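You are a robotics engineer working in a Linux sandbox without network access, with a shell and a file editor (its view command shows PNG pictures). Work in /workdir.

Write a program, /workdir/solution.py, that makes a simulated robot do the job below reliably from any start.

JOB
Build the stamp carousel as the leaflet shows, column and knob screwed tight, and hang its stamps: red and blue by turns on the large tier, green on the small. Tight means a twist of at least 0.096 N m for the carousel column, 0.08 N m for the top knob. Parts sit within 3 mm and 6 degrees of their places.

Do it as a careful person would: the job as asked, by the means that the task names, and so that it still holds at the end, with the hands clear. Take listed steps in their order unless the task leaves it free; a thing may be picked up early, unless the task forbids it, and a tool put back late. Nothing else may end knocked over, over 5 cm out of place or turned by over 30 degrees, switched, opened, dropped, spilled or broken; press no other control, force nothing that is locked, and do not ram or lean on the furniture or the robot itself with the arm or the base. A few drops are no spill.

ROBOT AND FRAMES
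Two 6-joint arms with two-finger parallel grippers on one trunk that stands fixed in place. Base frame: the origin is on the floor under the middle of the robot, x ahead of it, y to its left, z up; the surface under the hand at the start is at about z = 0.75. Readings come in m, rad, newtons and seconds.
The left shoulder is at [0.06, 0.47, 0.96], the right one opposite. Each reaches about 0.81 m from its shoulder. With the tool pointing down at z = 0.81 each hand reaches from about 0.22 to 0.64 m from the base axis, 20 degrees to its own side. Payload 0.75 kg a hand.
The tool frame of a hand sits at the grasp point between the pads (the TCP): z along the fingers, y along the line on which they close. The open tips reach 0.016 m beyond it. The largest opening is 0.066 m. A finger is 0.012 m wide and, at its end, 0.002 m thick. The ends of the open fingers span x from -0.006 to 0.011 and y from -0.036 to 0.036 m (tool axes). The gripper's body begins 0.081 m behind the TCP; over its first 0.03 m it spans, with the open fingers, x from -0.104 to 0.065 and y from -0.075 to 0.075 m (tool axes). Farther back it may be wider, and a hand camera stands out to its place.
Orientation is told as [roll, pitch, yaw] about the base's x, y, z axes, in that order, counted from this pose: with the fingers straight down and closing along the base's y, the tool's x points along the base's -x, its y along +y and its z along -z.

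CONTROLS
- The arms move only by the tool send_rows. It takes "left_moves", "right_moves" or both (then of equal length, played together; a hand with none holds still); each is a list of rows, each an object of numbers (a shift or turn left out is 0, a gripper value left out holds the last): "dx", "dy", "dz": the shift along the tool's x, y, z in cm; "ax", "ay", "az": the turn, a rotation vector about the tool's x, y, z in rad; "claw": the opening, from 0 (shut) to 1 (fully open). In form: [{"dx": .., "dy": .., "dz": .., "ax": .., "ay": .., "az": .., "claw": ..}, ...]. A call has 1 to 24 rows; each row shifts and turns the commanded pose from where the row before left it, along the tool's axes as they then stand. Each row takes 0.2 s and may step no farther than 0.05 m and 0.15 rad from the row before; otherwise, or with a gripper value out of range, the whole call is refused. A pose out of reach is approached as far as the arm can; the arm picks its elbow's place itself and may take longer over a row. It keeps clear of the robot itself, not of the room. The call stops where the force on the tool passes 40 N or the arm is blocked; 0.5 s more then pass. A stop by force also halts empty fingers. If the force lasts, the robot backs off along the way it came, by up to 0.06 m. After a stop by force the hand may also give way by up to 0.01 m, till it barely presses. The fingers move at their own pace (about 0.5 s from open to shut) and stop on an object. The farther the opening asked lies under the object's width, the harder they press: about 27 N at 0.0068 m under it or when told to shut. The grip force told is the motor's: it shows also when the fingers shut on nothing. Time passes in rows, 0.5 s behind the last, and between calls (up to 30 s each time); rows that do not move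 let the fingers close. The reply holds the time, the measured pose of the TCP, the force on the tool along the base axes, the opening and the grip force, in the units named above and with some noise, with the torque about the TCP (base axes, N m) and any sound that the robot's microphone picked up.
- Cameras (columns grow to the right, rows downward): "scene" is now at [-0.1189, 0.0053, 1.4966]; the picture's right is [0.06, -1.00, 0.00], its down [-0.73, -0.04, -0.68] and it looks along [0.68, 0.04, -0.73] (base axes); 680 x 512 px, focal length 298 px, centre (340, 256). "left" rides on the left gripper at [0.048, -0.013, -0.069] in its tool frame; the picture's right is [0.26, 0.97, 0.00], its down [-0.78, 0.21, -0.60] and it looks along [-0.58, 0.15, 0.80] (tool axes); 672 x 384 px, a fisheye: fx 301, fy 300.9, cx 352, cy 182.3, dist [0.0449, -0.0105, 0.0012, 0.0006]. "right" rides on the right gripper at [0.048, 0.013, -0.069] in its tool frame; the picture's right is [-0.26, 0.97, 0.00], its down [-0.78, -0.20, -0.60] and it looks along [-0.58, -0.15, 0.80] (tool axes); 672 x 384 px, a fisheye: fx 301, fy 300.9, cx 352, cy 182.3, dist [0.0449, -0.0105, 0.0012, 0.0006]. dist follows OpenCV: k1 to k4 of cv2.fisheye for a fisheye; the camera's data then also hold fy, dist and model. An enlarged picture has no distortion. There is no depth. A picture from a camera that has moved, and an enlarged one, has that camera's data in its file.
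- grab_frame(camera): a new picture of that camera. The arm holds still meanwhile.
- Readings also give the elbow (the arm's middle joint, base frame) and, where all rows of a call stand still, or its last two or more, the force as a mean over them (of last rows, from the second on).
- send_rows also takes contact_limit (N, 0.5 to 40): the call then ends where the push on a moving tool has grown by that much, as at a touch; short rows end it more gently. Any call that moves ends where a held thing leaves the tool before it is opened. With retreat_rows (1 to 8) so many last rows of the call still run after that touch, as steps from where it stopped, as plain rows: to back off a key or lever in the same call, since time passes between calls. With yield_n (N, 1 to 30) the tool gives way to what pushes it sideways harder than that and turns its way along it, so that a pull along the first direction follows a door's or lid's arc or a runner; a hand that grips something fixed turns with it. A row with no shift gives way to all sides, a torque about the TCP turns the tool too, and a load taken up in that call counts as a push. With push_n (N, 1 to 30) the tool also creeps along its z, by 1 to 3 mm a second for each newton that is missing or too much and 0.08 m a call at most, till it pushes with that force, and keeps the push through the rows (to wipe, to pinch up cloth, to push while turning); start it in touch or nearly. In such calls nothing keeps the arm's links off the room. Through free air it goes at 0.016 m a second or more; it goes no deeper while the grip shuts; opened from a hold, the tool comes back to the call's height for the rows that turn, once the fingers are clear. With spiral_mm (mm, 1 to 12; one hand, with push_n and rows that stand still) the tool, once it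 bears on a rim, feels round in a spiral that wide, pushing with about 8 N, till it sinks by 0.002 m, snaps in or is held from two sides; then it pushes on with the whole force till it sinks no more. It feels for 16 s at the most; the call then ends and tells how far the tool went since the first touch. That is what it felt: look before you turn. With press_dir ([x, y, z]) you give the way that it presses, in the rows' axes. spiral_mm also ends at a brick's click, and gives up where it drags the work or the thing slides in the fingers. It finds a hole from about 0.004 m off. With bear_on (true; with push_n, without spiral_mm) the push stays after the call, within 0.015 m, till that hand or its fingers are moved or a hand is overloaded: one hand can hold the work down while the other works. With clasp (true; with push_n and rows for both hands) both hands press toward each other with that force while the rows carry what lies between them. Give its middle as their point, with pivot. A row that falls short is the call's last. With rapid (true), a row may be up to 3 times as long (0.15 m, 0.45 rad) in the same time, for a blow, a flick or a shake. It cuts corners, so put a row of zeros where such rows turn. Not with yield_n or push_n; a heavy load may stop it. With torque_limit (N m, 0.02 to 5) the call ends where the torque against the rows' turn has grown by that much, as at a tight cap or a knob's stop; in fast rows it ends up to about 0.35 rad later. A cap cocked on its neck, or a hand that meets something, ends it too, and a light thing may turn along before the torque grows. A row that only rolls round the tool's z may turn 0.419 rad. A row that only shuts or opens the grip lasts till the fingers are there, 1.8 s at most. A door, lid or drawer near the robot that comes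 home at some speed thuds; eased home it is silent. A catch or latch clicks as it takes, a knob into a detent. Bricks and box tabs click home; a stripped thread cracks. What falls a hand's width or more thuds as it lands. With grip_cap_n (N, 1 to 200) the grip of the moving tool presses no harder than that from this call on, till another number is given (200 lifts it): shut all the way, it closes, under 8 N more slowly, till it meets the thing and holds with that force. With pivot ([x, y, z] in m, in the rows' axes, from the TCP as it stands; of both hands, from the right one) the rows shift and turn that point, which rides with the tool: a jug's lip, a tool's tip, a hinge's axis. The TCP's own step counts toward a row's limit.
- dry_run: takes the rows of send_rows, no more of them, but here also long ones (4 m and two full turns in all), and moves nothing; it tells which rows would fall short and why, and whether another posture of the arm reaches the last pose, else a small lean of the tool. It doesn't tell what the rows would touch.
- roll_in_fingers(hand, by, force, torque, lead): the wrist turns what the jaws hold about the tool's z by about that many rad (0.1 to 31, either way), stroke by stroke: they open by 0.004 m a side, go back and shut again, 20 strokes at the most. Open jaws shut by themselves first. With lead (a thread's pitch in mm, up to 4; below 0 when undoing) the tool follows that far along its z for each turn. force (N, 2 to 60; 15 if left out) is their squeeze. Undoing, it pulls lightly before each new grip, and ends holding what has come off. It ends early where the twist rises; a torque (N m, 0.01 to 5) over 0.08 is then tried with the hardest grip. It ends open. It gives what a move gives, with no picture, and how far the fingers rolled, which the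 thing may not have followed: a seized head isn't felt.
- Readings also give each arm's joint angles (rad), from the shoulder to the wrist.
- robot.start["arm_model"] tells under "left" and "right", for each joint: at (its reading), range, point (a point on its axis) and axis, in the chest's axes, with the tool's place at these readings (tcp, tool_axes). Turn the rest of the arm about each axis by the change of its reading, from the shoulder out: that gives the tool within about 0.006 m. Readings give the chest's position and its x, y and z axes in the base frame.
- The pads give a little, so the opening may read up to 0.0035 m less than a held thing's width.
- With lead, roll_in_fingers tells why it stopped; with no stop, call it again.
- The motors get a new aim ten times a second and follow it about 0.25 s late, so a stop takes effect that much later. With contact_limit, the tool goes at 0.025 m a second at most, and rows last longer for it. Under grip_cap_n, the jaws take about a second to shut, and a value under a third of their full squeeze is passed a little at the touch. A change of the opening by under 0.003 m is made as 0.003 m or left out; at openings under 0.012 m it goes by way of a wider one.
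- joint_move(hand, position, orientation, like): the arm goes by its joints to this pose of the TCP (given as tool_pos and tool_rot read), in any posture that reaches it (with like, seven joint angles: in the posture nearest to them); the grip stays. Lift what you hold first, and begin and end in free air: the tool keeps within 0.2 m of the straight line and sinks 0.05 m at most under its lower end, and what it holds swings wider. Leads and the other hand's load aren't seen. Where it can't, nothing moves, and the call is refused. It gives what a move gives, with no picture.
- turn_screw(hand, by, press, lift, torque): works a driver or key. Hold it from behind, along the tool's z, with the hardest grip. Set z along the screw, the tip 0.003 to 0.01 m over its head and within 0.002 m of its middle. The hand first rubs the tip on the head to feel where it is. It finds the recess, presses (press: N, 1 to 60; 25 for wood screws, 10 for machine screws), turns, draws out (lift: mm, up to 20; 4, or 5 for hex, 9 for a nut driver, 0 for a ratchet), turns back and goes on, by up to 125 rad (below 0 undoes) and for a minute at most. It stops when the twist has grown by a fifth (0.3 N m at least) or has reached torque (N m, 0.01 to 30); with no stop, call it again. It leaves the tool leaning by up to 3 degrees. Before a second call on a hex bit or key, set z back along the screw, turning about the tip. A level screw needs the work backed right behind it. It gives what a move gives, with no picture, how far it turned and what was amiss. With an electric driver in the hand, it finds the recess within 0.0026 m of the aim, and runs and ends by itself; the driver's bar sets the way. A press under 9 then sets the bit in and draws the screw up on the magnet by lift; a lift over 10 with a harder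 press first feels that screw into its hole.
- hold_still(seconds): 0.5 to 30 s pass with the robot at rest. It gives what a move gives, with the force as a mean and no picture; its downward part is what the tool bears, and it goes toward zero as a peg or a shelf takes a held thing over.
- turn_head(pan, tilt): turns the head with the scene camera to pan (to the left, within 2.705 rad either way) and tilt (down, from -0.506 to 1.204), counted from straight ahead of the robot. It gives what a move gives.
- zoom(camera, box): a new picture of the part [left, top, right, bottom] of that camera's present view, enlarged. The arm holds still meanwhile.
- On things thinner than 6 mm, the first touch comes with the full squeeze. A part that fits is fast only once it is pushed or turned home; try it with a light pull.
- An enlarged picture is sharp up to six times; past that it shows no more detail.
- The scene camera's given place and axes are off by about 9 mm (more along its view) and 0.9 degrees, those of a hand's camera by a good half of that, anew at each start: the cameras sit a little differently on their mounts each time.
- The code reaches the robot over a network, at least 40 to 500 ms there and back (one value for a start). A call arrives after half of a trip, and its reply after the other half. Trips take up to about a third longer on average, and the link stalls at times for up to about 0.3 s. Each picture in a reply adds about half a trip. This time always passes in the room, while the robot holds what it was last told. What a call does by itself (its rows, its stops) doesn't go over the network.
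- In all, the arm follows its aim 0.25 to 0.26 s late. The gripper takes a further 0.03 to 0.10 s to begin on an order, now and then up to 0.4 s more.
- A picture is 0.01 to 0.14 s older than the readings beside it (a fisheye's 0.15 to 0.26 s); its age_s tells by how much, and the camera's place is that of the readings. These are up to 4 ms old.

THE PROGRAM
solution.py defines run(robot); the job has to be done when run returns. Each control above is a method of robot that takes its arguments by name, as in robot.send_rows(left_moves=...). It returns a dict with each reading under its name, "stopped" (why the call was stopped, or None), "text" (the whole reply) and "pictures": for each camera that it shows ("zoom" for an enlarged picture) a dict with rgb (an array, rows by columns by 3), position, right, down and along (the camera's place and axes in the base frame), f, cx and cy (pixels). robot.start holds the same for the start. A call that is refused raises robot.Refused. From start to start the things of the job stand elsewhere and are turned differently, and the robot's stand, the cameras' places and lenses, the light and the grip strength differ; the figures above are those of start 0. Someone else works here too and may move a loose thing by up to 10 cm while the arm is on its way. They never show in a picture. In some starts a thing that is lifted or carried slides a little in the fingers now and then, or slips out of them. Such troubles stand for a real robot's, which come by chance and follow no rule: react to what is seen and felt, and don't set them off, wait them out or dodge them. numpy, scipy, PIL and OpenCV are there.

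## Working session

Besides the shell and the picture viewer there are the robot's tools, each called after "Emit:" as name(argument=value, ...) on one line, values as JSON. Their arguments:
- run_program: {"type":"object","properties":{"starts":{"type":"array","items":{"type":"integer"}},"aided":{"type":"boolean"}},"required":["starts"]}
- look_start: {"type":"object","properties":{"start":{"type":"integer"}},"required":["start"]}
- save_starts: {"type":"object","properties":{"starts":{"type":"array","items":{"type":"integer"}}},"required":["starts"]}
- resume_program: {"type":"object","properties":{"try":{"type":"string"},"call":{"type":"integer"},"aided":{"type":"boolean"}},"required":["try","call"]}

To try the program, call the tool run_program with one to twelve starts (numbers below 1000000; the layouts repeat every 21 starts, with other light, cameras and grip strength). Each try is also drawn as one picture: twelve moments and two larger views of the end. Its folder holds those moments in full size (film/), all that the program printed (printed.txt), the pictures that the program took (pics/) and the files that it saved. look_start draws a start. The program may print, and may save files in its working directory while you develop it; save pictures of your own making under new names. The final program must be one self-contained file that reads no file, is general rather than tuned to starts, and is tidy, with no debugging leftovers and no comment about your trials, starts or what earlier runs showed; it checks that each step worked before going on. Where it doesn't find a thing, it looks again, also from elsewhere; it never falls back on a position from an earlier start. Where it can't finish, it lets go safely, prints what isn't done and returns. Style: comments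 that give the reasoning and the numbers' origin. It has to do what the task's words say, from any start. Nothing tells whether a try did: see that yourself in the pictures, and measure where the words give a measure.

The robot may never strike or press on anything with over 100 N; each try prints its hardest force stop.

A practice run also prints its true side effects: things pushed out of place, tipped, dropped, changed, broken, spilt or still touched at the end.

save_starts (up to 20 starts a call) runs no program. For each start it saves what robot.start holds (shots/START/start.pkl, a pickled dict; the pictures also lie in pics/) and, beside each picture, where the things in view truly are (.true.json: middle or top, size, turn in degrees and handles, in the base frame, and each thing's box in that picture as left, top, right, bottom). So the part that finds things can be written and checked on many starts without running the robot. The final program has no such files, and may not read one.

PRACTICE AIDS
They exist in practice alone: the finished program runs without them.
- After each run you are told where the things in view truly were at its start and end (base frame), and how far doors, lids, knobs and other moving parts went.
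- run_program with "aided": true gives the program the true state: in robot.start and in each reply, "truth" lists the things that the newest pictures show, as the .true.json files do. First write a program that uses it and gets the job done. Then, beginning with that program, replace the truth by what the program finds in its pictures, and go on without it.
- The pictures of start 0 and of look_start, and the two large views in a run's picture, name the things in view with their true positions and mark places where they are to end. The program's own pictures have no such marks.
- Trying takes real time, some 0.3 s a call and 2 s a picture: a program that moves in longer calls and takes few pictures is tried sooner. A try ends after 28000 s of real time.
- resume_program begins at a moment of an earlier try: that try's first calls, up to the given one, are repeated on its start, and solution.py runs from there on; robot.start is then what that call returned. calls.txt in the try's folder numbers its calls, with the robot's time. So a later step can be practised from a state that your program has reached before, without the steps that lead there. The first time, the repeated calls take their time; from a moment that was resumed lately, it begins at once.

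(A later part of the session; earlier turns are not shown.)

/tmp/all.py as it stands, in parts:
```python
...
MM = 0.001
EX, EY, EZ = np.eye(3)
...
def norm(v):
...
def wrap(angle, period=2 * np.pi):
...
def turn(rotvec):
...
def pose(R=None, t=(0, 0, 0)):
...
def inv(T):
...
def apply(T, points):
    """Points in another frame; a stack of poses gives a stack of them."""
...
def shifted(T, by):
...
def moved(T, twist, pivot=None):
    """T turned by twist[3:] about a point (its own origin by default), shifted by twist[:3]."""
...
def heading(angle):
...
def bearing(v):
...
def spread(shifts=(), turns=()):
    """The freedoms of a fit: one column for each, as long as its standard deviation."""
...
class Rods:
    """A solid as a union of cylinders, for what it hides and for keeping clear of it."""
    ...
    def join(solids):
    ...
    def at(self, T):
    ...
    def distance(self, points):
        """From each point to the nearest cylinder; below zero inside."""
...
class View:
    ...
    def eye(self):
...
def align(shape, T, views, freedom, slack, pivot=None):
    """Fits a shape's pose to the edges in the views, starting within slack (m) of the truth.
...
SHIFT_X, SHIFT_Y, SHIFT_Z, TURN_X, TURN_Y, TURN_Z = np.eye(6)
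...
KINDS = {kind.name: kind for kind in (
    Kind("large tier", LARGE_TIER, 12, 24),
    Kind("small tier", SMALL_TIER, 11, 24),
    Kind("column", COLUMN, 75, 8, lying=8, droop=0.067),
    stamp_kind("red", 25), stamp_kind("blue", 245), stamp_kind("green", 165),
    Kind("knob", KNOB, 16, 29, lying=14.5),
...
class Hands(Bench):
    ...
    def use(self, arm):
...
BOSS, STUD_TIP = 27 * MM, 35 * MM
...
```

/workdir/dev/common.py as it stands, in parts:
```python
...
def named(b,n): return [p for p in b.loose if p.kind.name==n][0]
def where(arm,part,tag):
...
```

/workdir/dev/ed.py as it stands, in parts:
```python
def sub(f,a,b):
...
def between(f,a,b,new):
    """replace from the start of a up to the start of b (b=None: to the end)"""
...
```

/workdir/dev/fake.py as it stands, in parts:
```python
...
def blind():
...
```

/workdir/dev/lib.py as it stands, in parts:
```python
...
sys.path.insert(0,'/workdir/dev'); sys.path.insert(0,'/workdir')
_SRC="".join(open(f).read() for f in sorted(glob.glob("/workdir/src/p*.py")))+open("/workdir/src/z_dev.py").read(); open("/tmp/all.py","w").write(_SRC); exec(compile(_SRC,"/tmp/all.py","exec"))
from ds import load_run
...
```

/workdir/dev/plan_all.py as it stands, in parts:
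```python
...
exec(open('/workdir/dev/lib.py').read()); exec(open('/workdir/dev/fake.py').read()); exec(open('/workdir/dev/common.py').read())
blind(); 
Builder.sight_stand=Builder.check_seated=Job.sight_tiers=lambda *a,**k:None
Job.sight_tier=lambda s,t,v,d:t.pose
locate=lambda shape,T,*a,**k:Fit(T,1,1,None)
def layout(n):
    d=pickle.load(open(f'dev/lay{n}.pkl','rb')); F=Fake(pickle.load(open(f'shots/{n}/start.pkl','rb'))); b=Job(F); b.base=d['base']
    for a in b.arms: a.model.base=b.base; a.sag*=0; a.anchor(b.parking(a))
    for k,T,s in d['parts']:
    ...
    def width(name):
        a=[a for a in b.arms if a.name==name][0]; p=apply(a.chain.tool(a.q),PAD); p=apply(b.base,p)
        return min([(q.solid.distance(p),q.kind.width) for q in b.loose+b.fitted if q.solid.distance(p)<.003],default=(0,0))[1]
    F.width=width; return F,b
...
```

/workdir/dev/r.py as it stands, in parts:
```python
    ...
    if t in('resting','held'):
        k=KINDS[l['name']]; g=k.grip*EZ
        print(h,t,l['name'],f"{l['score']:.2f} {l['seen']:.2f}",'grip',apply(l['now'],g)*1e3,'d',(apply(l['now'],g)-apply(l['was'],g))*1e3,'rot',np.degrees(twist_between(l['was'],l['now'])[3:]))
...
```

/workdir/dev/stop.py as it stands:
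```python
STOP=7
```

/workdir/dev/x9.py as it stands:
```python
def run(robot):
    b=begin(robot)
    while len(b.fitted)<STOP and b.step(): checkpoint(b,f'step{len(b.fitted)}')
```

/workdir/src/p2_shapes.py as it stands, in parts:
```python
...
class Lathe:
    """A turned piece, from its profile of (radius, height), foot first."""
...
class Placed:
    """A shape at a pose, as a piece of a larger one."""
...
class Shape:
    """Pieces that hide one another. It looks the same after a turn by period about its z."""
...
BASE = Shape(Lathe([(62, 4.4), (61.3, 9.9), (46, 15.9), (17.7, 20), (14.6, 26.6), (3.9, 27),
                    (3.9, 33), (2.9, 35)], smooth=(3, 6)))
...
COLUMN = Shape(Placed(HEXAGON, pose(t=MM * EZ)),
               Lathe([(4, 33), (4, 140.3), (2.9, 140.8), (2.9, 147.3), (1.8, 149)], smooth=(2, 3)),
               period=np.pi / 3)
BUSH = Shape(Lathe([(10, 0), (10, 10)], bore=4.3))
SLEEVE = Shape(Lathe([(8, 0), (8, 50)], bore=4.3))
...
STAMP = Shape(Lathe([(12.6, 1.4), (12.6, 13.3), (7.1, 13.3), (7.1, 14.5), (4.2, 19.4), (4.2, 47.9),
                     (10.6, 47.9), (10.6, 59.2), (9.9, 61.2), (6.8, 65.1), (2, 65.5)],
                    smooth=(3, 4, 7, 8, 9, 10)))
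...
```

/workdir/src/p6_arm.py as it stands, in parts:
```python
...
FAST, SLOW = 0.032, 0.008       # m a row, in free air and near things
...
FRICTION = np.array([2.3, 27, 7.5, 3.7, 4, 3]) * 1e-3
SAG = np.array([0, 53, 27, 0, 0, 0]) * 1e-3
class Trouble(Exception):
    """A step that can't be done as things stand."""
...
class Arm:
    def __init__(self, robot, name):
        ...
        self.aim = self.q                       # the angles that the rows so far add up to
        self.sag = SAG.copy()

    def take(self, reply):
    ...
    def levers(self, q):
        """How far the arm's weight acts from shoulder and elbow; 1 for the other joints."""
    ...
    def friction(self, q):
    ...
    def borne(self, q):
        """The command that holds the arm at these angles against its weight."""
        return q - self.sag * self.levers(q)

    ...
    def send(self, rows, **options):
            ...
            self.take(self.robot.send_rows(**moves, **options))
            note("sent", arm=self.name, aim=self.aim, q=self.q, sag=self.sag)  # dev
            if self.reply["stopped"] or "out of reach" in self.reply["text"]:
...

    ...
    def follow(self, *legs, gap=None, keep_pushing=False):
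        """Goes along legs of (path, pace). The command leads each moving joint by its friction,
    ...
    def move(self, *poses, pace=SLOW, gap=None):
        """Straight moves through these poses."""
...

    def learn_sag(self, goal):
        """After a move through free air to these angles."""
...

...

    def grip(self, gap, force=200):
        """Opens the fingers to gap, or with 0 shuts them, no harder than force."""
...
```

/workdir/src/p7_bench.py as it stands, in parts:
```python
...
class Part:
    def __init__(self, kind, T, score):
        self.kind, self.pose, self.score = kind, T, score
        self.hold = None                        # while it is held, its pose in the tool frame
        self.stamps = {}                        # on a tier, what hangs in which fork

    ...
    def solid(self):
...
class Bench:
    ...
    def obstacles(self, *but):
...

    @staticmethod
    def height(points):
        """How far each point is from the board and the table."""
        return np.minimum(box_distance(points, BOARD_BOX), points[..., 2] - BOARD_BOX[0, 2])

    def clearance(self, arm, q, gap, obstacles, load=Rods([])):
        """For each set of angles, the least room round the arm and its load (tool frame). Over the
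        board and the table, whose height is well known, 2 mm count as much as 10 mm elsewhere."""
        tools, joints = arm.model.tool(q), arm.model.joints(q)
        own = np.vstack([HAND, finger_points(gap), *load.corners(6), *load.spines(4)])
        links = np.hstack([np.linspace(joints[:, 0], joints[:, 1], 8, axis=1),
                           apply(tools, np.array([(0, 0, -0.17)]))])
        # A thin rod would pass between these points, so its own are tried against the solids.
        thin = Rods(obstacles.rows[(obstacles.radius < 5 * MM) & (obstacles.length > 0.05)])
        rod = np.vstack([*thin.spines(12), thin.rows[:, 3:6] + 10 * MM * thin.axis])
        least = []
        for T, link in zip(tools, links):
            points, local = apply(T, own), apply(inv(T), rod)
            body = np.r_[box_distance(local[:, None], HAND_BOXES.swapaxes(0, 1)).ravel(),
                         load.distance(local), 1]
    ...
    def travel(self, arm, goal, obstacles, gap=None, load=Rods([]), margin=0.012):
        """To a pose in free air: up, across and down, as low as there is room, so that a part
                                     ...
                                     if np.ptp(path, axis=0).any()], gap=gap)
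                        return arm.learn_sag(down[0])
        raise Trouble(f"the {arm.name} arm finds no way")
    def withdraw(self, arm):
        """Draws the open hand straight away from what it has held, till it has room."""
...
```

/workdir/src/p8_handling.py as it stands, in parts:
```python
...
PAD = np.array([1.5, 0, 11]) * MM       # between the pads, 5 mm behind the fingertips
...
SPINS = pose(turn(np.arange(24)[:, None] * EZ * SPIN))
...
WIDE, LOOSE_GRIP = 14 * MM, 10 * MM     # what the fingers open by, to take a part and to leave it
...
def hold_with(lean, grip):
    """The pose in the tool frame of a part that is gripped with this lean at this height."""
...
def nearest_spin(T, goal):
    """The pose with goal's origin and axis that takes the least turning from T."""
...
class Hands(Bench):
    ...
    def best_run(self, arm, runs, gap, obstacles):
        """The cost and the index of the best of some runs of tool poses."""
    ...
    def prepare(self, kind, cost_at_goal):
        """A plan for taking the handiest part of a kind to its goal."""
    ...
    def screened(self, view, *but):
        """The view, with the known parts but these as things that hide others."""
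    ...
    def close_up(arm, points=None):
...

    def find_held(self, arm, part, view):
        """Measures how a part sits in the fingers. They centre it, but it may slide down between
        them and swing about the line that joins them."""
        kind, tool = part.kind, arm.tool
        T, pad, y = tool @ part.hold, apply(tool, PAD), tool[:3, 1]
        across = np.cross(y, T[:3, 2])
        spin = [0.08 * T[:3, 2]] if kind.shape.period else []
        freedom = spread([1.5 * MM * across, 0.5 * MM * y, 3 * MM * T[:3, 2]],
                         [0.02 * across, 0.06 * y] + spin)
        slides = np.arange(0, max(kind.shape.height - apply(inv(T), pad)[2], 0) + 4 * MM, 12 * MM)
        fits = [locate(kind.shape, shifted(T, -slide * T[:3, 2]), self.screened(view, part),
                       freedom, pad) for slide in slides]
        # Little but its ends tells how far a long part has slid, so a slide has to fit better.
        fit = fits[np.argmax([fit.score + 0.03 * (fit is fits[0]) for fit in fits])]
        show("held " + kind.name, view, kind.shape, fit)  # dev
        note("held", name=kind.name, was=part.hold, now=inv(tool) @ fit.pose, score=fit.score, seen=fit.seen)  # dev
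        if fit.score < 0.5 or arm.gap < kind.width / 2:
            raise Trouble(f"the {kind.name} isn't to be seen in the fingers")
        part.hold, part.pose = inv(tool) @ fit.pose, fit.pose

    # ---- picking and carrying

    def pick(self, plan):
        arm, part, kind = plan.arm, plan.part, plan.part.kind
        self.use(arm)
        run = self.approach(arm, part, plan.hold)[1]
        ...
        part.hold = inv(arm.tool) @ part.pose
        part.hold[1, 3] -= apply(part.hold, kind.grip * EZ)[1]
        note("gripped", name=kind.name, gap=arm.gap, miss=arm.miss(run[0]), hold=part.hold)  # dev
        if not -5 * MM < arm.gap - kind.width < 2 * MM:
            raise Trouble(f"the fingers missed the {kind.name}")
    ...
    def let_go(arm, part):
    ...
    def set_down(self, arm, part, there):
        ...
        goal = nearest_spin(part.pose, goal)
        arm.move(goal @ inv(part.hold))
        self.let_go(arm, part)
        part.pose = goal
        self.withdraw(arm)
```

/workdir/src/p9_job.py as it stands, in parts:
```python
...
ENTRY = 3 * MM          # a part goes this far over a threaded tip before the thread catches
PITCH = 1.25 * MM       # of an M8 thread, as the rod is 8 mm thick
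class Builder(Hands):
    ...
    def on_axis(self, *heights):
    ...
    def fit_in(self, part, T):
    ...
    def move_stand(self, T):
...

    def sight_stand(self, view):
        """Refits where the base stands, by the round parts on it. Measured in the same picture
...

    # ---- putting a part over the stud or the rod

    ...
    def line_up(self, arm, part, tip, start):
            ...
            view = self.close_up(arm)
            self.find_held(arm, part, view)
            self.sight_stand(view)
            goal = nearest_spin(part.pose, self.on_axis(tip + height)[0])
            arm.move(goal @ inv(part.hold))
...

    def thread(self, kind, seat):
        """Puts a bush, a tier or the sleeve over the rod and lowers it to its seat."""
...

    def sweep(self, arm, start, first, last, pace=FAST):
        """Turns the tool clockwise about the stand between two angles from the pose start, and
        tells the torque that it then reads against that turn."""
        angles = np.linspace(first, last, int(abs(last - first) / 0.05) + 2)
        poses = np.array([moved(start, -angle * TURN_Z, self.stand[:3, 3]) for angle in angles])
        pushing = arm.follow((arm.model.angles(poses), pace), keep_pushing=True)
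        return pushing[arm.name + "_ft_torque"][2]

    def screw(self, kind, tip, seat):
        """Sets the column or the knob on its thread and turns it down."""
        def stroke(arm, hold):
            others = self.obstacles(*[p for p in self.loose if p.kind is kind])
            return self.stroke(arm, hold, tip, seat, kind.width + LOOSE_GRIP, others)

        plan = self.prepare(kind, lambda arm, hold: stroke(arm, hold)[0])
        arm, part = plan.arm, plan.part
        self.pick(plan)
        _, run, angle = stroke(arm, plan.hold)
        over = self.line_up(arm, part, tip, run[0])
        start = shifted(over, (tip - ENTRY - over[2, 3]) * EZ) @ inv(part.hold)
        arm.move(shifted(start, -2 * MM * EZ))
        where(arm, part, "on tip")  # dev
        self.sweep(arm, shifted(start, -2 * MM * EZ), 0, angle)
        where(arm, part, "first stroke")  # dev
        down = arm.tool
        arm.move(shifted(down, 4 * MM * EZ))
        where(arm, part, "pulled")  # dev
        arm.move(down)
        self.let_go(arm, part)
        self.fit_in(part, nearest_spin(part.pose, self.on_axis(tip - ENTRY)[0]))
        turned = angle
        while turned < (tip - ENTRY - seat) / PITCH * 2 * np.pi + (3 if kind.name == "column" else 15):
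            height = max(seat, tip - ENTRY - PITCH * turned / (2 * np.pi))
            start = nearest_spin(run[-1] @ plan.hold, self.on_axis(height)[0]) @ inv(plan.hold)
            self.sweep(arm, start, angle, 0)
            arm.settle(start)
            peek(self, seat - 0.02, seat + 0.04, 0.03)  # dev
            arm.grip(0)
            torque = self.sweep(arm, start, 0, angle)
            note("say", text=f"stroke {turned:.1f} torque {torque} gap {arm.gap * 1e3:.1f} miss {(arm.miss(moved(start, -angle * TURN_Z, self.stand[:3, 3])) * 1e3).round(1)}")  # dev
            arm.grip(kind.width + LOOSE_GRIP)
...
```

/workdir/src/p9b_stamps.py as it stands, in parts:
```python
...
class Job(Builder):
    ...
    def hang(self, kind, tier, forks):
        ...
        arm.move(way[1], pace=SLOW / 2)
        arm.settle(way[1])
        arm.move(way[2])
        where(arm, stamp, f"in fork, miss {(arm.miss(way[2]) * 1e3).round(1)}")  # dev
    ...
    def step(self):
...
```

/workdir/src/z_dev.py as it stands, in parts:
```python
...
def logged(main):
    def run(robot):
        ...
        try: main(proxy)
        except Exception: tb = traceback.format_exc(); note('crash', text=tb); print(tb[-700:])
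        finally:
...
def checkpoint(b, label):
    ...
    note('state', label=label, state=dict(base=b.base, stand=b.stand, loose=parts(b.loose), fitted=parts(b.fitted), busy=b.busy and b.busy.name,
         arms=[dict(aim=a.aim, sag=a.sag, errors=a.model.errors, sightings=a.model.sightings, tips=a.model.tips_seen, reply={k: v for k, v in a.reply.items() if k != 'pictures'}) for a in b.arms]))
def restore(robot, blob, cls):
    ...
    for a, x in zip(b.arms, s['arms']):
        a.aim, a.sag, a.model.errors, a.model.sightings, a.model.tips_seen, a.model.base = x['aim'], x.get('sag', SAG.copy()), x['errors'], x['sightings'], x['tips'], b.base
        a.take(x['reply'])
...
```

```bash
cd /workdir && cat > /tmp/e.py <<'E'
exec(open('/workdir/dev/ed.py').read())
sub('p2_shapes.py','BUSH = Shape(Lathe([(10, 0), (10, 10)], bore=4.3))','BUSH = Shape(Lathe([(9.7, 0), (9.7, 10)], bore=4.25))')
# trim instead of learning the sag
sub('p6_arm.py','        self.sag = SAG.copy()\n','')
sub('p6_arm.py','return q - self.sag * self.levers(q)','return q - SAG * self.levers(q)')
sub('p6_arm.py',', q=self.q, sag=self.sag)',', q=self.q)')
between('p6_arm.py','    def learn_sag','    def grip(','''    def trim(self):
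        """After a move through free air. Rows only add to the command, so small errors mount up;
        where the arm came to rest tells what the command is, but for a millimetre of friction."""
        self.aim = self.aim + 0.5 * (self.borne(self.q) - self.aim)

    def settle(self, T, aside=1.0 * MM, upright=1.5 * MM):
        """In free air: moves again till the fingertips are that close to T, for the joints come
        unstuck in jumps of a millimetre or so."""
        for _ in range(6):
            miss = self.miss(T)
            note("settle", arm=self.name, miss=miss, n=_)  # dev
            self.trim()
            if norm(miss[:2]) < aside and abs(miss[2]) < upright:
                break
            self.move(T)

''')
sub('p7_bench.py','return arm.learn_sag(down[0])','return arm.trim()')
sub('z_dev.py','aim=a.aim, sag=a.sag, ','aim=a.aim, ')
sub('z_dev.py',"a.aim, a.sag, a.model.errors","a.aim, a.model.errors")
sub('z_dev.py',"x['aim'], x.get('sag', SAG.copy()), ","x['aim'], ")
sub('dev/plan_all.py','a.sag*=0; ','')
sub('dev/plan_all.py','blind(); ','blind(); SAG*=0; FRICTION*=0')
between('p8_handling.py','    def find_held','    # ---- picking and carrying','''    def find_held(self, arm, part, view):
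        """Measures how a part sits in the fingers. They centre it, but it may slide down between
        them and swing about the line that joins them."""
        kind, tool = part.kind, arm.tool
        T, pad, y = tool @ part.grasp, apply(tool, PAD), tool[:3, 1]
        axis, across = T[:3, 2], np.cross(y, T[:3, 2])
        spin = [0.08 * axis] if kind.shape.period else []
        self.screened(view, part)
        fit = align(kind.shape, T, [view], spread(np.eye(3) * 0.7 * MM,
                                                  [0.01 * across, 0.03 * y] + spin), 2 * MM, pad)
        freedom = spread([1.5 * MM * across, 0.7 * MM * y, 3 * MM * axis],
                         [0.02 * across, 0.08 * y] + spin)
        slides = np.arange(0, max(kind.shape.height - apply(inv(T), pad)[2], 0) + 4 * MM, 12 * MM)
        slid = max((locate(kind.shape, shifted(T, -slide * axis), view, freedom, pad)
                    for slide in slides), key=lambda fit: fit.score)
        # With more freedom any fit scores a little better, so a slide has to do more than that.
        if slid.score > fit.score + 0.04:
            fit, part.grasp = slid, inv(tool) @ slid.pose
        show("held " + kind.name, view, kind.shape, fit)  # dev
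        note("held", name=kind.name + " SLID" * (fit is slid), was=part.hold, now=inv(tool) @ fit.pose, score=fit.score, seen=fit.seen)  # dev
        if fit.score < 0.5 or arm.gap < kind.width / 2:
            raise Trouble(f"the {kind.name} isn't to be seen in the fingers")
        part.hold, part.pose = inv(tool) @ fit.pose, fit.pose

''')
sub('p8_handling.py','''        part.hold[1, 3] -= apply(part.hold, kind.grip * EZ)[1]
''','''        part.hold[1, 3] -= apply(part.hold, kind.grip * EZ)[1]
        part.grasp = part.hold
''')
sub('p7_bench.py','''        self.hold = None                        # while it is held, its pose in the tool frame
''','''        # While it is held, its pose in the tool frame: as it was gripped, and as last seen.
        self.grasp = self.hold = None
''')
sub('dev/r.py',"k=KINDS[l['name']]","k=KINDS[l['name'].replace(' SLID','')]")
between('p9_job.py','    def sight_stand','    # ---- putting a part','''    def sight_stand(self, view, held=None):
        """Refits where the base stands, by the round pieces on it. Measured in the same picture
        as a held part, the camera's own error drops out; but that part hides much, so the fit
        then stays near what was known."""
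        rounds, screens = [BASE], [] if held is None else [held.solid]
        for part in self.fitted:
            for piece in part.kind.shape.pieces:
                if isinstance(piece, Lathe) and part.kind.shape is not STAMP:
                    rounds.append(Placed(piece, inv(self.stand) @ part.pose))
                else:
                    screens.append(piece.solid.at(part.pose))
        stack, view.screens[1:] = Shape(*rounds), [Rods.join(screens)]
        freedom = spread([MM * EX, MM * EY, 0.4 * MM * EZ])
        if held is None:
            fit = locate(stack, self.stand, view, freedom * [2.5, 2.5, 1], self.stand[:3, 3])
        else:
            fit = align(stack, self.stand, [view], freedom, 2 * MM)
        show("stack", view, stack, fit)  # dev
        note("stack", now=fit.pose, score=fit.score, seen=fit.seen)  # dev
        if fit.score > 0.5 and fit.seen > 0.1:
            self.move_stand(pose(t=fit.pose[:3, 3] * [1, 1, 0]))

''')
sub('p9_job.py','''            self.find_held(arm, part, view)
            self.sight_stand(view)
''','''            self.find_held(arm, part, view)
            self.sight_stand(view, part)
''')
sub('p9_job.py','''            arm.move(goal @ inv(part.hold))
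        arm.settle''','''            arm.move(goal @ inv(part.hold))
            arm.trim()
        arm.settle''')
between('p9_job.py','    @staticmethod\n    def sink','    def thread','''    @staticmethod
    def sink(arm, tool, depth):
        """Lowers the tool from a pose by 4 mm at a time. Where it stays behind, the part has
        caught on a rim. It then bears on it with a few newtons, and is drawn to and fro across
        the middle, each time another way and farther, till it drops."""
        for drop in np.linspace(0, depth, int(depth / (4 * MM)) + 2)[1:]:
            T = shifted(tool, -drop * EZ)
            arm.move(T)
            for reach in np.array([1.5, 2.5, 3.5, 4.5, 0]) * MM:
                note("sink", drop=drop, miss=arm.miss(T), radius=reach)  # dev
                if arm.miss(T)[2] > -3 * MM:
                    break
                if not reach:
                    raise Trouble("the part doesn't go on")
                star = [shifted(T, side * reach * heading(a + 500 * reach))
                        for a in np.arange(3) * 2 * np.pi / 3 for side in (1, -1)]
                arm.follow((arm.model.angles(np.array([T, *star, T])), SLOW / 5))

''')
between('p9_job.py','    def sweep(',None,'''    def sweep(self, arm, start, first, last, pace=FAST):
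        """Turns the tool clockwise about the stand between two angles from the pose start, and
        tells the torque about the stand that the arm then reads against that turn."""
        angles = np.linspace(first, last, int(abs(last - first) / 0.05) + 2)
        poses = np.array([moved(start, -angle * TURN_Z, self.stand[:3, 3]) for angle in angles])
        reply = arm.follow((arm.model.angles(poses), pace), keep_pushing=last > first)
        lever = arm.tool[:3, 3] - self.stand[:3, 3]
        return (reply[arm.name + "_ft_torque"] + np.cross(lever, reply[arm.name + "_force"]))[2]

    def screw(self, kind, tip, seat):
        """Sets the column or the knob on its thread and turns it down."""
        def stroke(arm, hold):
            others = self.obstacles(*[p for p in self.loose if p.kind is kind])
            return self.stroke(arm, hold, tip, seat, kind.width + LOOSE_GRIP, others)

        plan = self.prepare(kind, lambda arm, hold: stroke(arm, hold)[0])
        arm, part = plan.arm, plan.part
        self.pick(plan)
        _, run, angle = stroke(arm, plan.hold)
        over = self.line_up(arm, part, tip, run[0])
        top = over @ inv(part.hold)
        depth = over[2, 3] - tip + ENTRY + 1.5 * MM
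        self.sink(arm, top, depth)
        self.sweep(arm, shifted(top, -depth * EZ), 0, angle)
        where(arm, part, "first stroke")  # dev
        down = arm.tool
        arm.move(shifted(down, 4 * MM * EZ))
        where(arm, part, "pulled")  # dev
        arm.move(down)
        self.let_go(arm, part)
        self.fit_in(part, nearest_spin(part.pose, self.on_axis(tip - ENTRY)[0]))
        turned = angle
        while turned < (tip - ENTRY - seat) / PITCH * 2 * np.pi + (1.5 if kind.name == "column" else 15):
            height = max(seat, tip - ENTRY - PITCH * turned / (2 * np.pi))
            part.pose[2, 3] = height
            self.sight_stand(self.close_up(arm))
            start = nearest_spin(run[-1] @ plan.hold, self.on_axis(height)[0]) @ inv(plan.hold)
            self.sweep(arm, start, angle, 0)
            arm.settle(start)
            arm.grip(0)
            torque = self.sweep(arm, start, 0, angle)
            note("say", text=f"stroke {turned:.1f} torque {torque:.2f} gap {arm.gap * 1e3:.1f} miss {(arm.miss(moved(start, -angle * TURN_Z, self.stand[:3, 3])) * 1e3).round(1)}")  # dev
            arm.grip(kind.width + LOOSE_GRIP)
            turned += angle
        part.pose = nearest_spin(part.pose, self.on_axis(seat)[0])
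        if kind.shape is COLUMN:
            self.tighten(arm, part)
        else:
            self.withdraw(arm)

    def sight_hexagon(self, arm, column):
        view = self.close_up(arm)
        self.sight_stand(view)
        fit = locate(COLUMN, column.pose, self.screened(view, column),
                     spread([0.5 * MM * EX, 0.5 * MM * EY, MM * EZ], [0.22 * EZ]), column.middle)
        show("hexagon", view, COLUMN, fit)  # dev
        note("resting", name="column", was=column.pose, now=fit.pose, score=fit.score, seen=fit.seen)  # dev
        column.pose = nearest_spin(fit.pose, column.pose)

    def tighten(self, arm, column):
        """The fingers slip on the rod at 0.04 N m, so the last of it is done on the hexagon."""
        ticks = np.arange(0, 0.8, 0.07)
        for _ in range(6):
            self.sight_hexagon(arm, column)
            self.withdraw(arm)
            grips = [column.pose @ spin @ inv(hold_with(lean, 22 * MM))
                     for spin in SPINS[2::4] for lean in (0.62, 0.75, 0.88)]
            runs = np.array([(T @ pose(t=-0.04 * EZ), T, moved(T, -ticks[-1] * TURN_Z, self.stand[:3, 3]))
                             for T in grips])
            cost, k = self.best_run(arm, runs, 0.038, self.obstacles())
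            if cost == np.inf:
                raise Trouble("the hand doesn't get at the column's hexagon")
            before = column.pose
            self.travel(arm, runs[k, 0], self.obstacles(), gap=0.038)
            self.sight_hexagon(arm, column)
            turned = wrap(bearing(column.pose[:3, 0]) - bearing(before[:3, 0]), COLUMN.period)
            start = moved(runs[k, 1], np.r_[(column.pose - before)[:3, 3], turned * EZ], before[:3, 3])
            arm.move(start)
            arm.trim()
            # With the fingers open, what the arm reads is its own friction.
            idle = [self.sweep(arm, start, a, b, SLOW) for a, b in zip(ticks[::3], ticks[3::3])]
            self.sweep(arm, start, ticks[9], 0)
            arm.settle(start)
            arm.grip(0)
            twists = []
            for a, b in zip(ticks, ticks[1:]):
                twists.append(self.sweep(arm, start, a, b, SLOW) - np.mean(idle))
                if len(twists) > 1 and min(twists[-2:]) > 0.17:
                    break
            note("say", text=f"hex gap {arm.gap * 1e3:.1f} idle {np.round(idle, 2)} twists {np.round(twists, 2)}")  # dev
            arm.grip(0.038)
            arm.move(arm.tool @ pose(t=-0.04 * EZ))
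            if min(twists[-2:]) > 0.17:
                return self.sight_hexagon(arm, column)
        raise Trouble("the column doesn't come tight")
''')
sub('p9b_stamps.py','''        arm.settle(way[1])
''','''        if norm(arm.miss(way[1])) > 1.2 * MM:
            arm.move(way[1])
''')
sub('dev/plan_all.py',"Builder.sight_stand=","_sw=Builder.sweep\ndef sweep(s,arm,*a): _sw(s,arm,*a); return .2*(arm.gap<.03)\nBuilder.sweep=sweep\nBuilder.sight_hexagon=Builder.sight_stand=")
sub('dev/plan_all.py',"q.solid.distance(p)<.003],default=(0,0))[1]","q.solid.distance(p)<.003],default=(0,0))[1]")
E
python3 /tmp/e.py; cat > /tmp/t.py <<'E'
__name__='x'; exec(open('/workdir/dev/plan_all.py').read())
for n in (0,2,5,7,19):
    F,b=layout(n); b.step(); print(n,F.t,b.busy.q)
E
python3 /tmp/t.py
```

```text
0 213.1999999999978 [-0.33  0.79  1.41 -0.83  1.16  2.06]
2 212.9999999999978 [-0.25  0.63  1.71 -0.95  0.98  2.1 ]Traceback (most recent call last):
  File "/tmp/t.py", line 3, in <module>
    F,b=layout(n); b.step(); print(n,F.t,b.busy.q)
                   ~~~~~~^^
  File "/tmp/all.py", line 1979, in step
    self.screw(kind, STUD_TIP if kind.shape is COLUMN else ROD_TIP, seat)
    ~~~~~~~~~~^^^^^^^^^^^^^^^^^^^^^^^^^^^^^^^^^^^^^^^^^^^^^^^^^^^^^^^^^^^
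  File "/tmp/all.py", line 1760, in screw
    self.tighten(arm, part)
    ~~~~~~~~~~~~^^^^^^^^^^^
  File "/tmp/all.py", line 1785, in tighten
    raise Trouble("the hand doesn't get at the column's hexagon")
x.Trouble: the hand doesn't get at the column's hexagon
```

```bash
cd /workdir && cat > /tmp/t.py <<'E'
__name__='x'; exec(open('/workdir/dev/plan_all.py').read())
for n in (0,2,5,7,19):
    F,b=layout(n); col=named(b,'column'); b.loose.remove(col); b.fitted.append(col)
    for arm in b.arms:
      for lean in (.45,.55,.65,.75,.9):
        out=[]
        for yaw in np.radians([0,10,20,30,40,50]):
            col.pose=pose(turn(yaw*EZ),BOSS*EZ)
            grips=[col.pose@s@inv(hold_with(lean,.022)) for s in SPINS[2::4]]
            runs=np.array([(T@pose(t=-.04*EZ),T,moved(T,-.3*TURN_Z,np.zeros(3)),moved(T,-.63*TURN_Z,np.zeros(3))) for T in grips])
            out.append(b.best_run(arm,runs,.038,b.obstacles())[0])
        if np.isfinite(out).any(): print(n,arm.name,lean,np.array(out))
E
python3 /tmp/t.py
```

```text
0 left 0.75 [1.15 1.16 1.15 1.2  1.24 1.18]
0 left 0.9 [1.3  1.19 1.23 1.33 1.42 1.32]
2 left 0.75 [1.15 1.22 1.14 1.14 1.18 1.16]
2 left 0.9 [1.28 1.22 1.18 1.21 1.27 1.28]
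5 left 0.75 [1.55 1.3   inf  inf 1.34 1.49]
5 left 0.9 [1.93 1.5   inf  inf 1.39 1.73]
5 right 0.75 [1.78  inf 1.67 1.26 1.57 1.24]
5 right 0.9 [1.92  inf 1.89 1.54 2.05 1.48]
7 left 0.75 [1.15 1.14 1.18 1.18 1.16 1.21]
7 left 0.9 [1.19 1.22 1.28 1.3  1.28 1.29]
7 right 0.75 [ inf 1.65  inf 1.74 2.38  inf]
7 right 0.9 [ inf 1.97  inf 3.29  inf  inf]
19 left 0.75 [1.19 1.28 1.63 1.4  1.26 1.2 ]
19 left 0.9 [1.29 1.49  inf 1.83 1.42 1.22]
19 right 0.75 [1.27 2.05  inf 1.64 1.32 1.64]
19 right 0.9 [1.53 2.04  inf 1.81 1.46 2.21]
```

```bash
cd /workdir && cat > /tmp/e.py <<'E'
exec(open('/workdir/dev/ed.py').read())
between('p9_job.py','    def tighten(',None,'''    def tighten(self, arm, column):
        """The fingers slip on the rod at 0.04 N m, so the last of it is done on the hexagon. The
        tool leans so far that the hand stays clear of the rod."""
        ticks, gap = np.arange(10) * 0.065, 0.038
        for _ in range(8):
            self.sight_hexagon(arm, column)
            self.withdraw(arm)
            grips = [column.pose @ spin @ inv(hold_with(lean, 22 * MM))
                     for spin in SPINS[2::4] for lean in (0.74, 0.88)]
            runs = np.array([[T @ pose(t=-0.04 * EZ)]
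                             + [moved(T, -angle * TURN_Z, self.stand[:3, 3]) for angle in ticks[::3]]
                             for T in grips])
            for arm in sorted(self.arms, key=lambda arm: arm is not self.busy):
                cost, k = self.best_run(arm, runs, gap, self.obstacles())
                if cost < np.inf:
                    break
            else:
                raise Trouble("neither hand gets at the column's hexagon")
            self.use(arm)
            self.travel(arm, runs[k, 0], self.obstacles(), gap=gap)
            before = column.pose
            self.sight_hexagon(arm, column)
            turned = wrap(bearing(column.pose[:3, 0]) - bearing(before[:3, 0]), COLUMN.period)
            start = moved(runs[k, 1], np.r_[(column.pose - before)[:3, 3], turned * EZ], before[:3, 3])
            arm.move(start)
            arm.trim()
            # With the fingers open, what the arm reads is its own friction.
            idle = [self.sweep(arm, start, a, b, SLOW) for a, b in zip(ticks[::3], ticks[3::3])]
            self.sweep(arm, start, ticks[-1], 0)
            arm.settle(start)
            arm.grip(0)
            twists = []
            for a, b in zip(ticks, ticks[1:]):
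                twists.append(self.sweep(arm, start, a, b, SLOW) - np.mean(idle))
                if len(twists) > 1 and min(twists[-2:]) > 0.17:
                    break
            note("say", text=f"hex gap {arm.gap * 1e3:.1f} idle {np.round(idle, 2)} twists {np.round(twists, 2)}")  # dev
            arm.grip(gap)
            arm.move(arm.tool @ pose(t=-0.04 * EZ))
            if min(twists[-2:]) > 0.17:
                return self.sight_hexagon(arm, column)
        raise Trouble("the column doesn't come tight")
''')
sub('z_dev.py',"print(tb[-700:])","print(tb.strip().split('\\n')[-1], [x.split(', in ')[1] for x in tb.split('\\n') if ', in ' in x][2:])")
E
python3 /tmp/e.py; cat > /tmp/t.py <<'E'
__name__='x'; exec(open('/workdir/dev/plan_all.py').read())
for n in (5,):
    F,b=layout(n); b.step(); print(n,F.t,b.busy.name)
E
python3 /tmp/t.py; echo "STOP=30" > dev/stop.py; python3 build.py dev/common.py dev/stop.py dev/x9.py
```

```text
5 220.7999999999974 left
```

Emit:
run_program(starts=[1,5,7])

```text
start 1: the program ran to its end; ended at 753 s after 364 calls; force stops 0; side effects: rack knob is still touched; picture: runs/016_start1/film.png
truly, at the start (base frame, m): brass bush middle [0.337, 0.168, 0.767], turned -90.0 degrees; brass bush middle [0.39, 0.165, 0.767], turned -90.0 degrees; spacer sleeve middle [0.547, 0.418, 0.775], turned 84.0 degrees; large tier middle [0.401, 0.3, 0.771], turned -68.0 degrees; small tier middle [0.511, 0.188, 0.77], turned -45.0 degrees; red round stamp middle [0.409, -0.15, 0.795], turned -90.0 degrees; blue round stamp middle [0.351, -0.076, 0.795], turned -81.0 degrees; red round stamp middle [0.521, -0.197, 0.795], turned 49.0 degrees; blue round stamp middle [0.402, -0.308, 0.783], turned -98.0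 degrees; red round stamp middle [0.333, -0.317, 0.783], turned -62.0 degrees; blue round stamp middle [0.452, -0.176, 0.795], turned 162.0 degrees; red round stamp middle [0.361, -0.149, 0.795], turned 147.0 degrees; blue round stamp middle [0.409, -0.208, 0.795], turned -90.0 degrees; green round stamp middle [0.492, -0.129, 0.795], turned -105.0 degrees; green round stamp middle [0.343, -0.208, 0.795], turned -90.0 degrees; green round stamp middle [0.502, -0.313, 0.783], turned -136.0 degrees
truly, at the end (base frame, m): brass bush middle [0.419, 0.053, 0.923], turned -19.0 degrees; spacer sleeve middle [0.419, 0.054, 0.876], turned 20.0 degrees; large tier middle [0.419, 0.053, 0.841], turned -135.0 degrees; small tier middle [0.419, 0.053, 0.909], turned -44.0 degrees; red round stamp middle [0.409, -0.15, 0.795], turned -90.0 degrees; blue round stamp middle [0.351, -0.076, 0.795], turned -81.0 degrees; red round stamp middle [0.521, -0.197, 0.795], turned 49.0 degrees; blue round stamp middle [0.402, -0.308, 0.783], turned -98.0 degrees; red round stamp middle [0.333, -0.317, 0.783], turned -62.0 degrees; blue round stamp middle [0.452, -0.176, 0.795], turned 162.0 degrees; red round stamp middle [0.361, -0.149, 0.795], turned 147.0 degrees; blue round stamp middle [0.409, -0.208, 0.795], turned -90.0 degrees; green round stamp middle [0.492, -0.129, 0.795], turned -105.0 degrees; green round stamp middle [0.343, -0.208, 0.795], turned -90.0 degrees; green round stamp middle [0.502, -0.313, 0.783], turned -136.0 degrees; green round stamp middle [0.396, -0.086, 0.795], turned 35.0 degrees
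<run_path>.Trouble: the part doesn't go on ['step', 'screw', 'sink']

start 5: the program ran to its end; ended at 418 s after 178 calls; force stops 0; side effects: none; picture: runs/016_start5/film.png
truly, at the start (base frame, m): brass bush middle [0.316, 0.105, 0.767], turned 109.0 degrees; brass bush middle [0.39, 0.115, 0.767], turned -90.0 degrees; spacer sleeve middle [0.54, 0.25, 0.787], turned -90.0 degrees; large tier middle [0.401, 0.25, 0.771], turned -68.0 degrees; small tier middle [0.511, 0.138, 0.77], turned -45.0 degrees; red round stamp middle [0.409, -0.2, 0.795], turned -90.0 degrees; blue round stamp middle [0.343, -0.142, 0.795], turned -90.0 degrees; red round stamp middle [0.523, -0.247, 0.795], turned 141.0 degrees; blue round stamp middle [0.36, -0.37, 0.783], turned -51.0 degrees; red round stamp middle [0.311, -0.4, 0.783], turned 164.0 degrees; blue round stamp middle [0.475, -0.2, 0.795], turned -90.0 degrees; red round stamp middle [0.343, -0.2, 0.795], turned -90.0 degrees; blue round stamp middle [0.387, -0.287, 0.795], turned 135.0 degrees; green round stamp middle [0.475, -0.142, 0.795], turned -90.0 degrees; green round stamp middle [0.324, -0.26, 0.795], turned -85.0 degrees; green round stamp middle [0.524, -0.387, 0.783], turned -13.0 degrees
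truly, at the end (base frame, m): brass bush middle [0.316, 0.105, 0.767], turned 109.0 degrees; brass bush middle [0.32, -0.007, 0.767], turned 13.0 degrees; spacer sleeve middle [0.54, 0.25, 0.787], turned -90.0 degrees; large tier middle [0.401, 0.25, 0.771], turned -68.0 degrees; small tier middle [0.511, 0.138, 0.77], turned -45.0 degrees; red round stamp middle [0.409, -0.2, 0.795], turned -90.0 degrees; blue round stamp middle [0.343, -0.142, 0.795], turned -90.0 degrees; red round stamp middle [0.523, -0.247, 0.795], turned 141.0 degrees; blue round stamp middle [0.36, -0.37, 0.783], turned -51.0 degrees; red round stamp middle [0.311, -0.4, 0.783], turned 164.0 degrees; blue round stamp middle [0.475, -0.2, 0.795], turned -90.0 degrees; red round stamp middle [0.343, -0.2, 0.795], turned -90.0 degrees; blue round stamp middle [0.387, -0.287, 0.795], turned 135.0 degrees; green round stamp middle [0.475, -0.142, 0.795], turned -90.0 degrees; green round stamp middle [0.324, -0.26, 0.795], turned -85.0 degrees; green round stamp middle [0.524, -0.387, 0.783], turned -13.0 degrees
<run_path>.Trouble: the left arm was stopped on its way ['step', 'thread', 'line_up', 'carry', 'travel', 'follow']

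start 7: the program ran to its end; ended at 820 s after 312 calls; force stops 0; side effects: none; picture: runs/016_start7/film.png
truly, at the start (base frame, m): brass bush middle [0.458, 0.115, 0.767], turned 137.0 degrees; brass bush middle [0.29, 0.215, 0.767], turned -90.0 degrees; spacer sleeve middle [0.453, 0.457, 0.775], turned -2.0 degrees; large tier middle [0.301, 0.35, 0.771], turned -68.0 degrees; small tier middle [0.411, 0.238, 0.77], turned -45.0 degrees; red round stamp middle [0.329, -0.11, 0.795], turned 142.0 degrees; blue round stamp middle [0.243, -0.042, 0.795], turned -90.0 degrees; red round stamp middle [0.393, -0.149, 0.795], turned -3.0 degrees; blue round stamp middle [0.275, -0.293, 0.783], turned -130.0 degrees; red round stamp middle [0.243, -0.216, 0.795], turned -90.0 degrees; blue round stamp middle [0.405, -0.096, 0.795], turned -44.0 degrees; red round stamp middle [0.243, -0.1, 0.795], turned -90.0 degrees; blue round stamp middle [0.309, -0.158, 0.795], turned -90.0 degrees; green round stamp middle [0.375, -0.042, 0.795], turned -90.0 degrees; green round stamp middle [0.212, -0.143, 0.795], turned -16.0 degrees; green round stamp middle [0.395, -0.274, 0.783], turned 97.0 degrees
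truly, at the end (base frame, m): brass bush middle [0.458, 0.115, 0.767], turned 137.0 degrees; brass bush middle [0.29, 0.215, 0.767], turned -90.0 degrees; spacer sleeve middle [0.453, 0.457, 0.775], turned -2.0 degrees; large tier middle [0.301, 0.35, 0.771], turned -68.0 degrees; small tier middle [0.411, 0.238, 0.77], turned -45.0 degrees; red round stamp middle [0.329, -0.11, 0.795], turned 142.0 degrees; blue round stamp middle [0.243, -0.042, 0.795], turned -90.0 degrees; red round stamp middle [0.393, -0.149, 0.795], turned -3.0 degrees; blue round stamp middle [0.275, -0.293, 0.783], turned -130.0 degrees; red round stamp middle [0.243, -0.216, 0.795], turned -90.0 degrees; blue round stamp middle [0.405, -0.096, 0.795], turned -44.0 degrees; red round stamp middle [0.243, -0.1, 0.795], turned -90.0 degrees; blue round stamp middle [0.309, -0.158, 0.795], turned -90.0 degrees; green round stamp middle [0.375, -0.042, 0.795], turned -90.0 degrees; green round stamp middle [0.212, -0.143, 0.795], turned -16.0 degrees; green round stamp middle [0.395, -0.274, 0.783], turned 97.0 degrees
<run_path>.Trouble: the column doesn't come tight ['step', 'screw', 'tighten']
```

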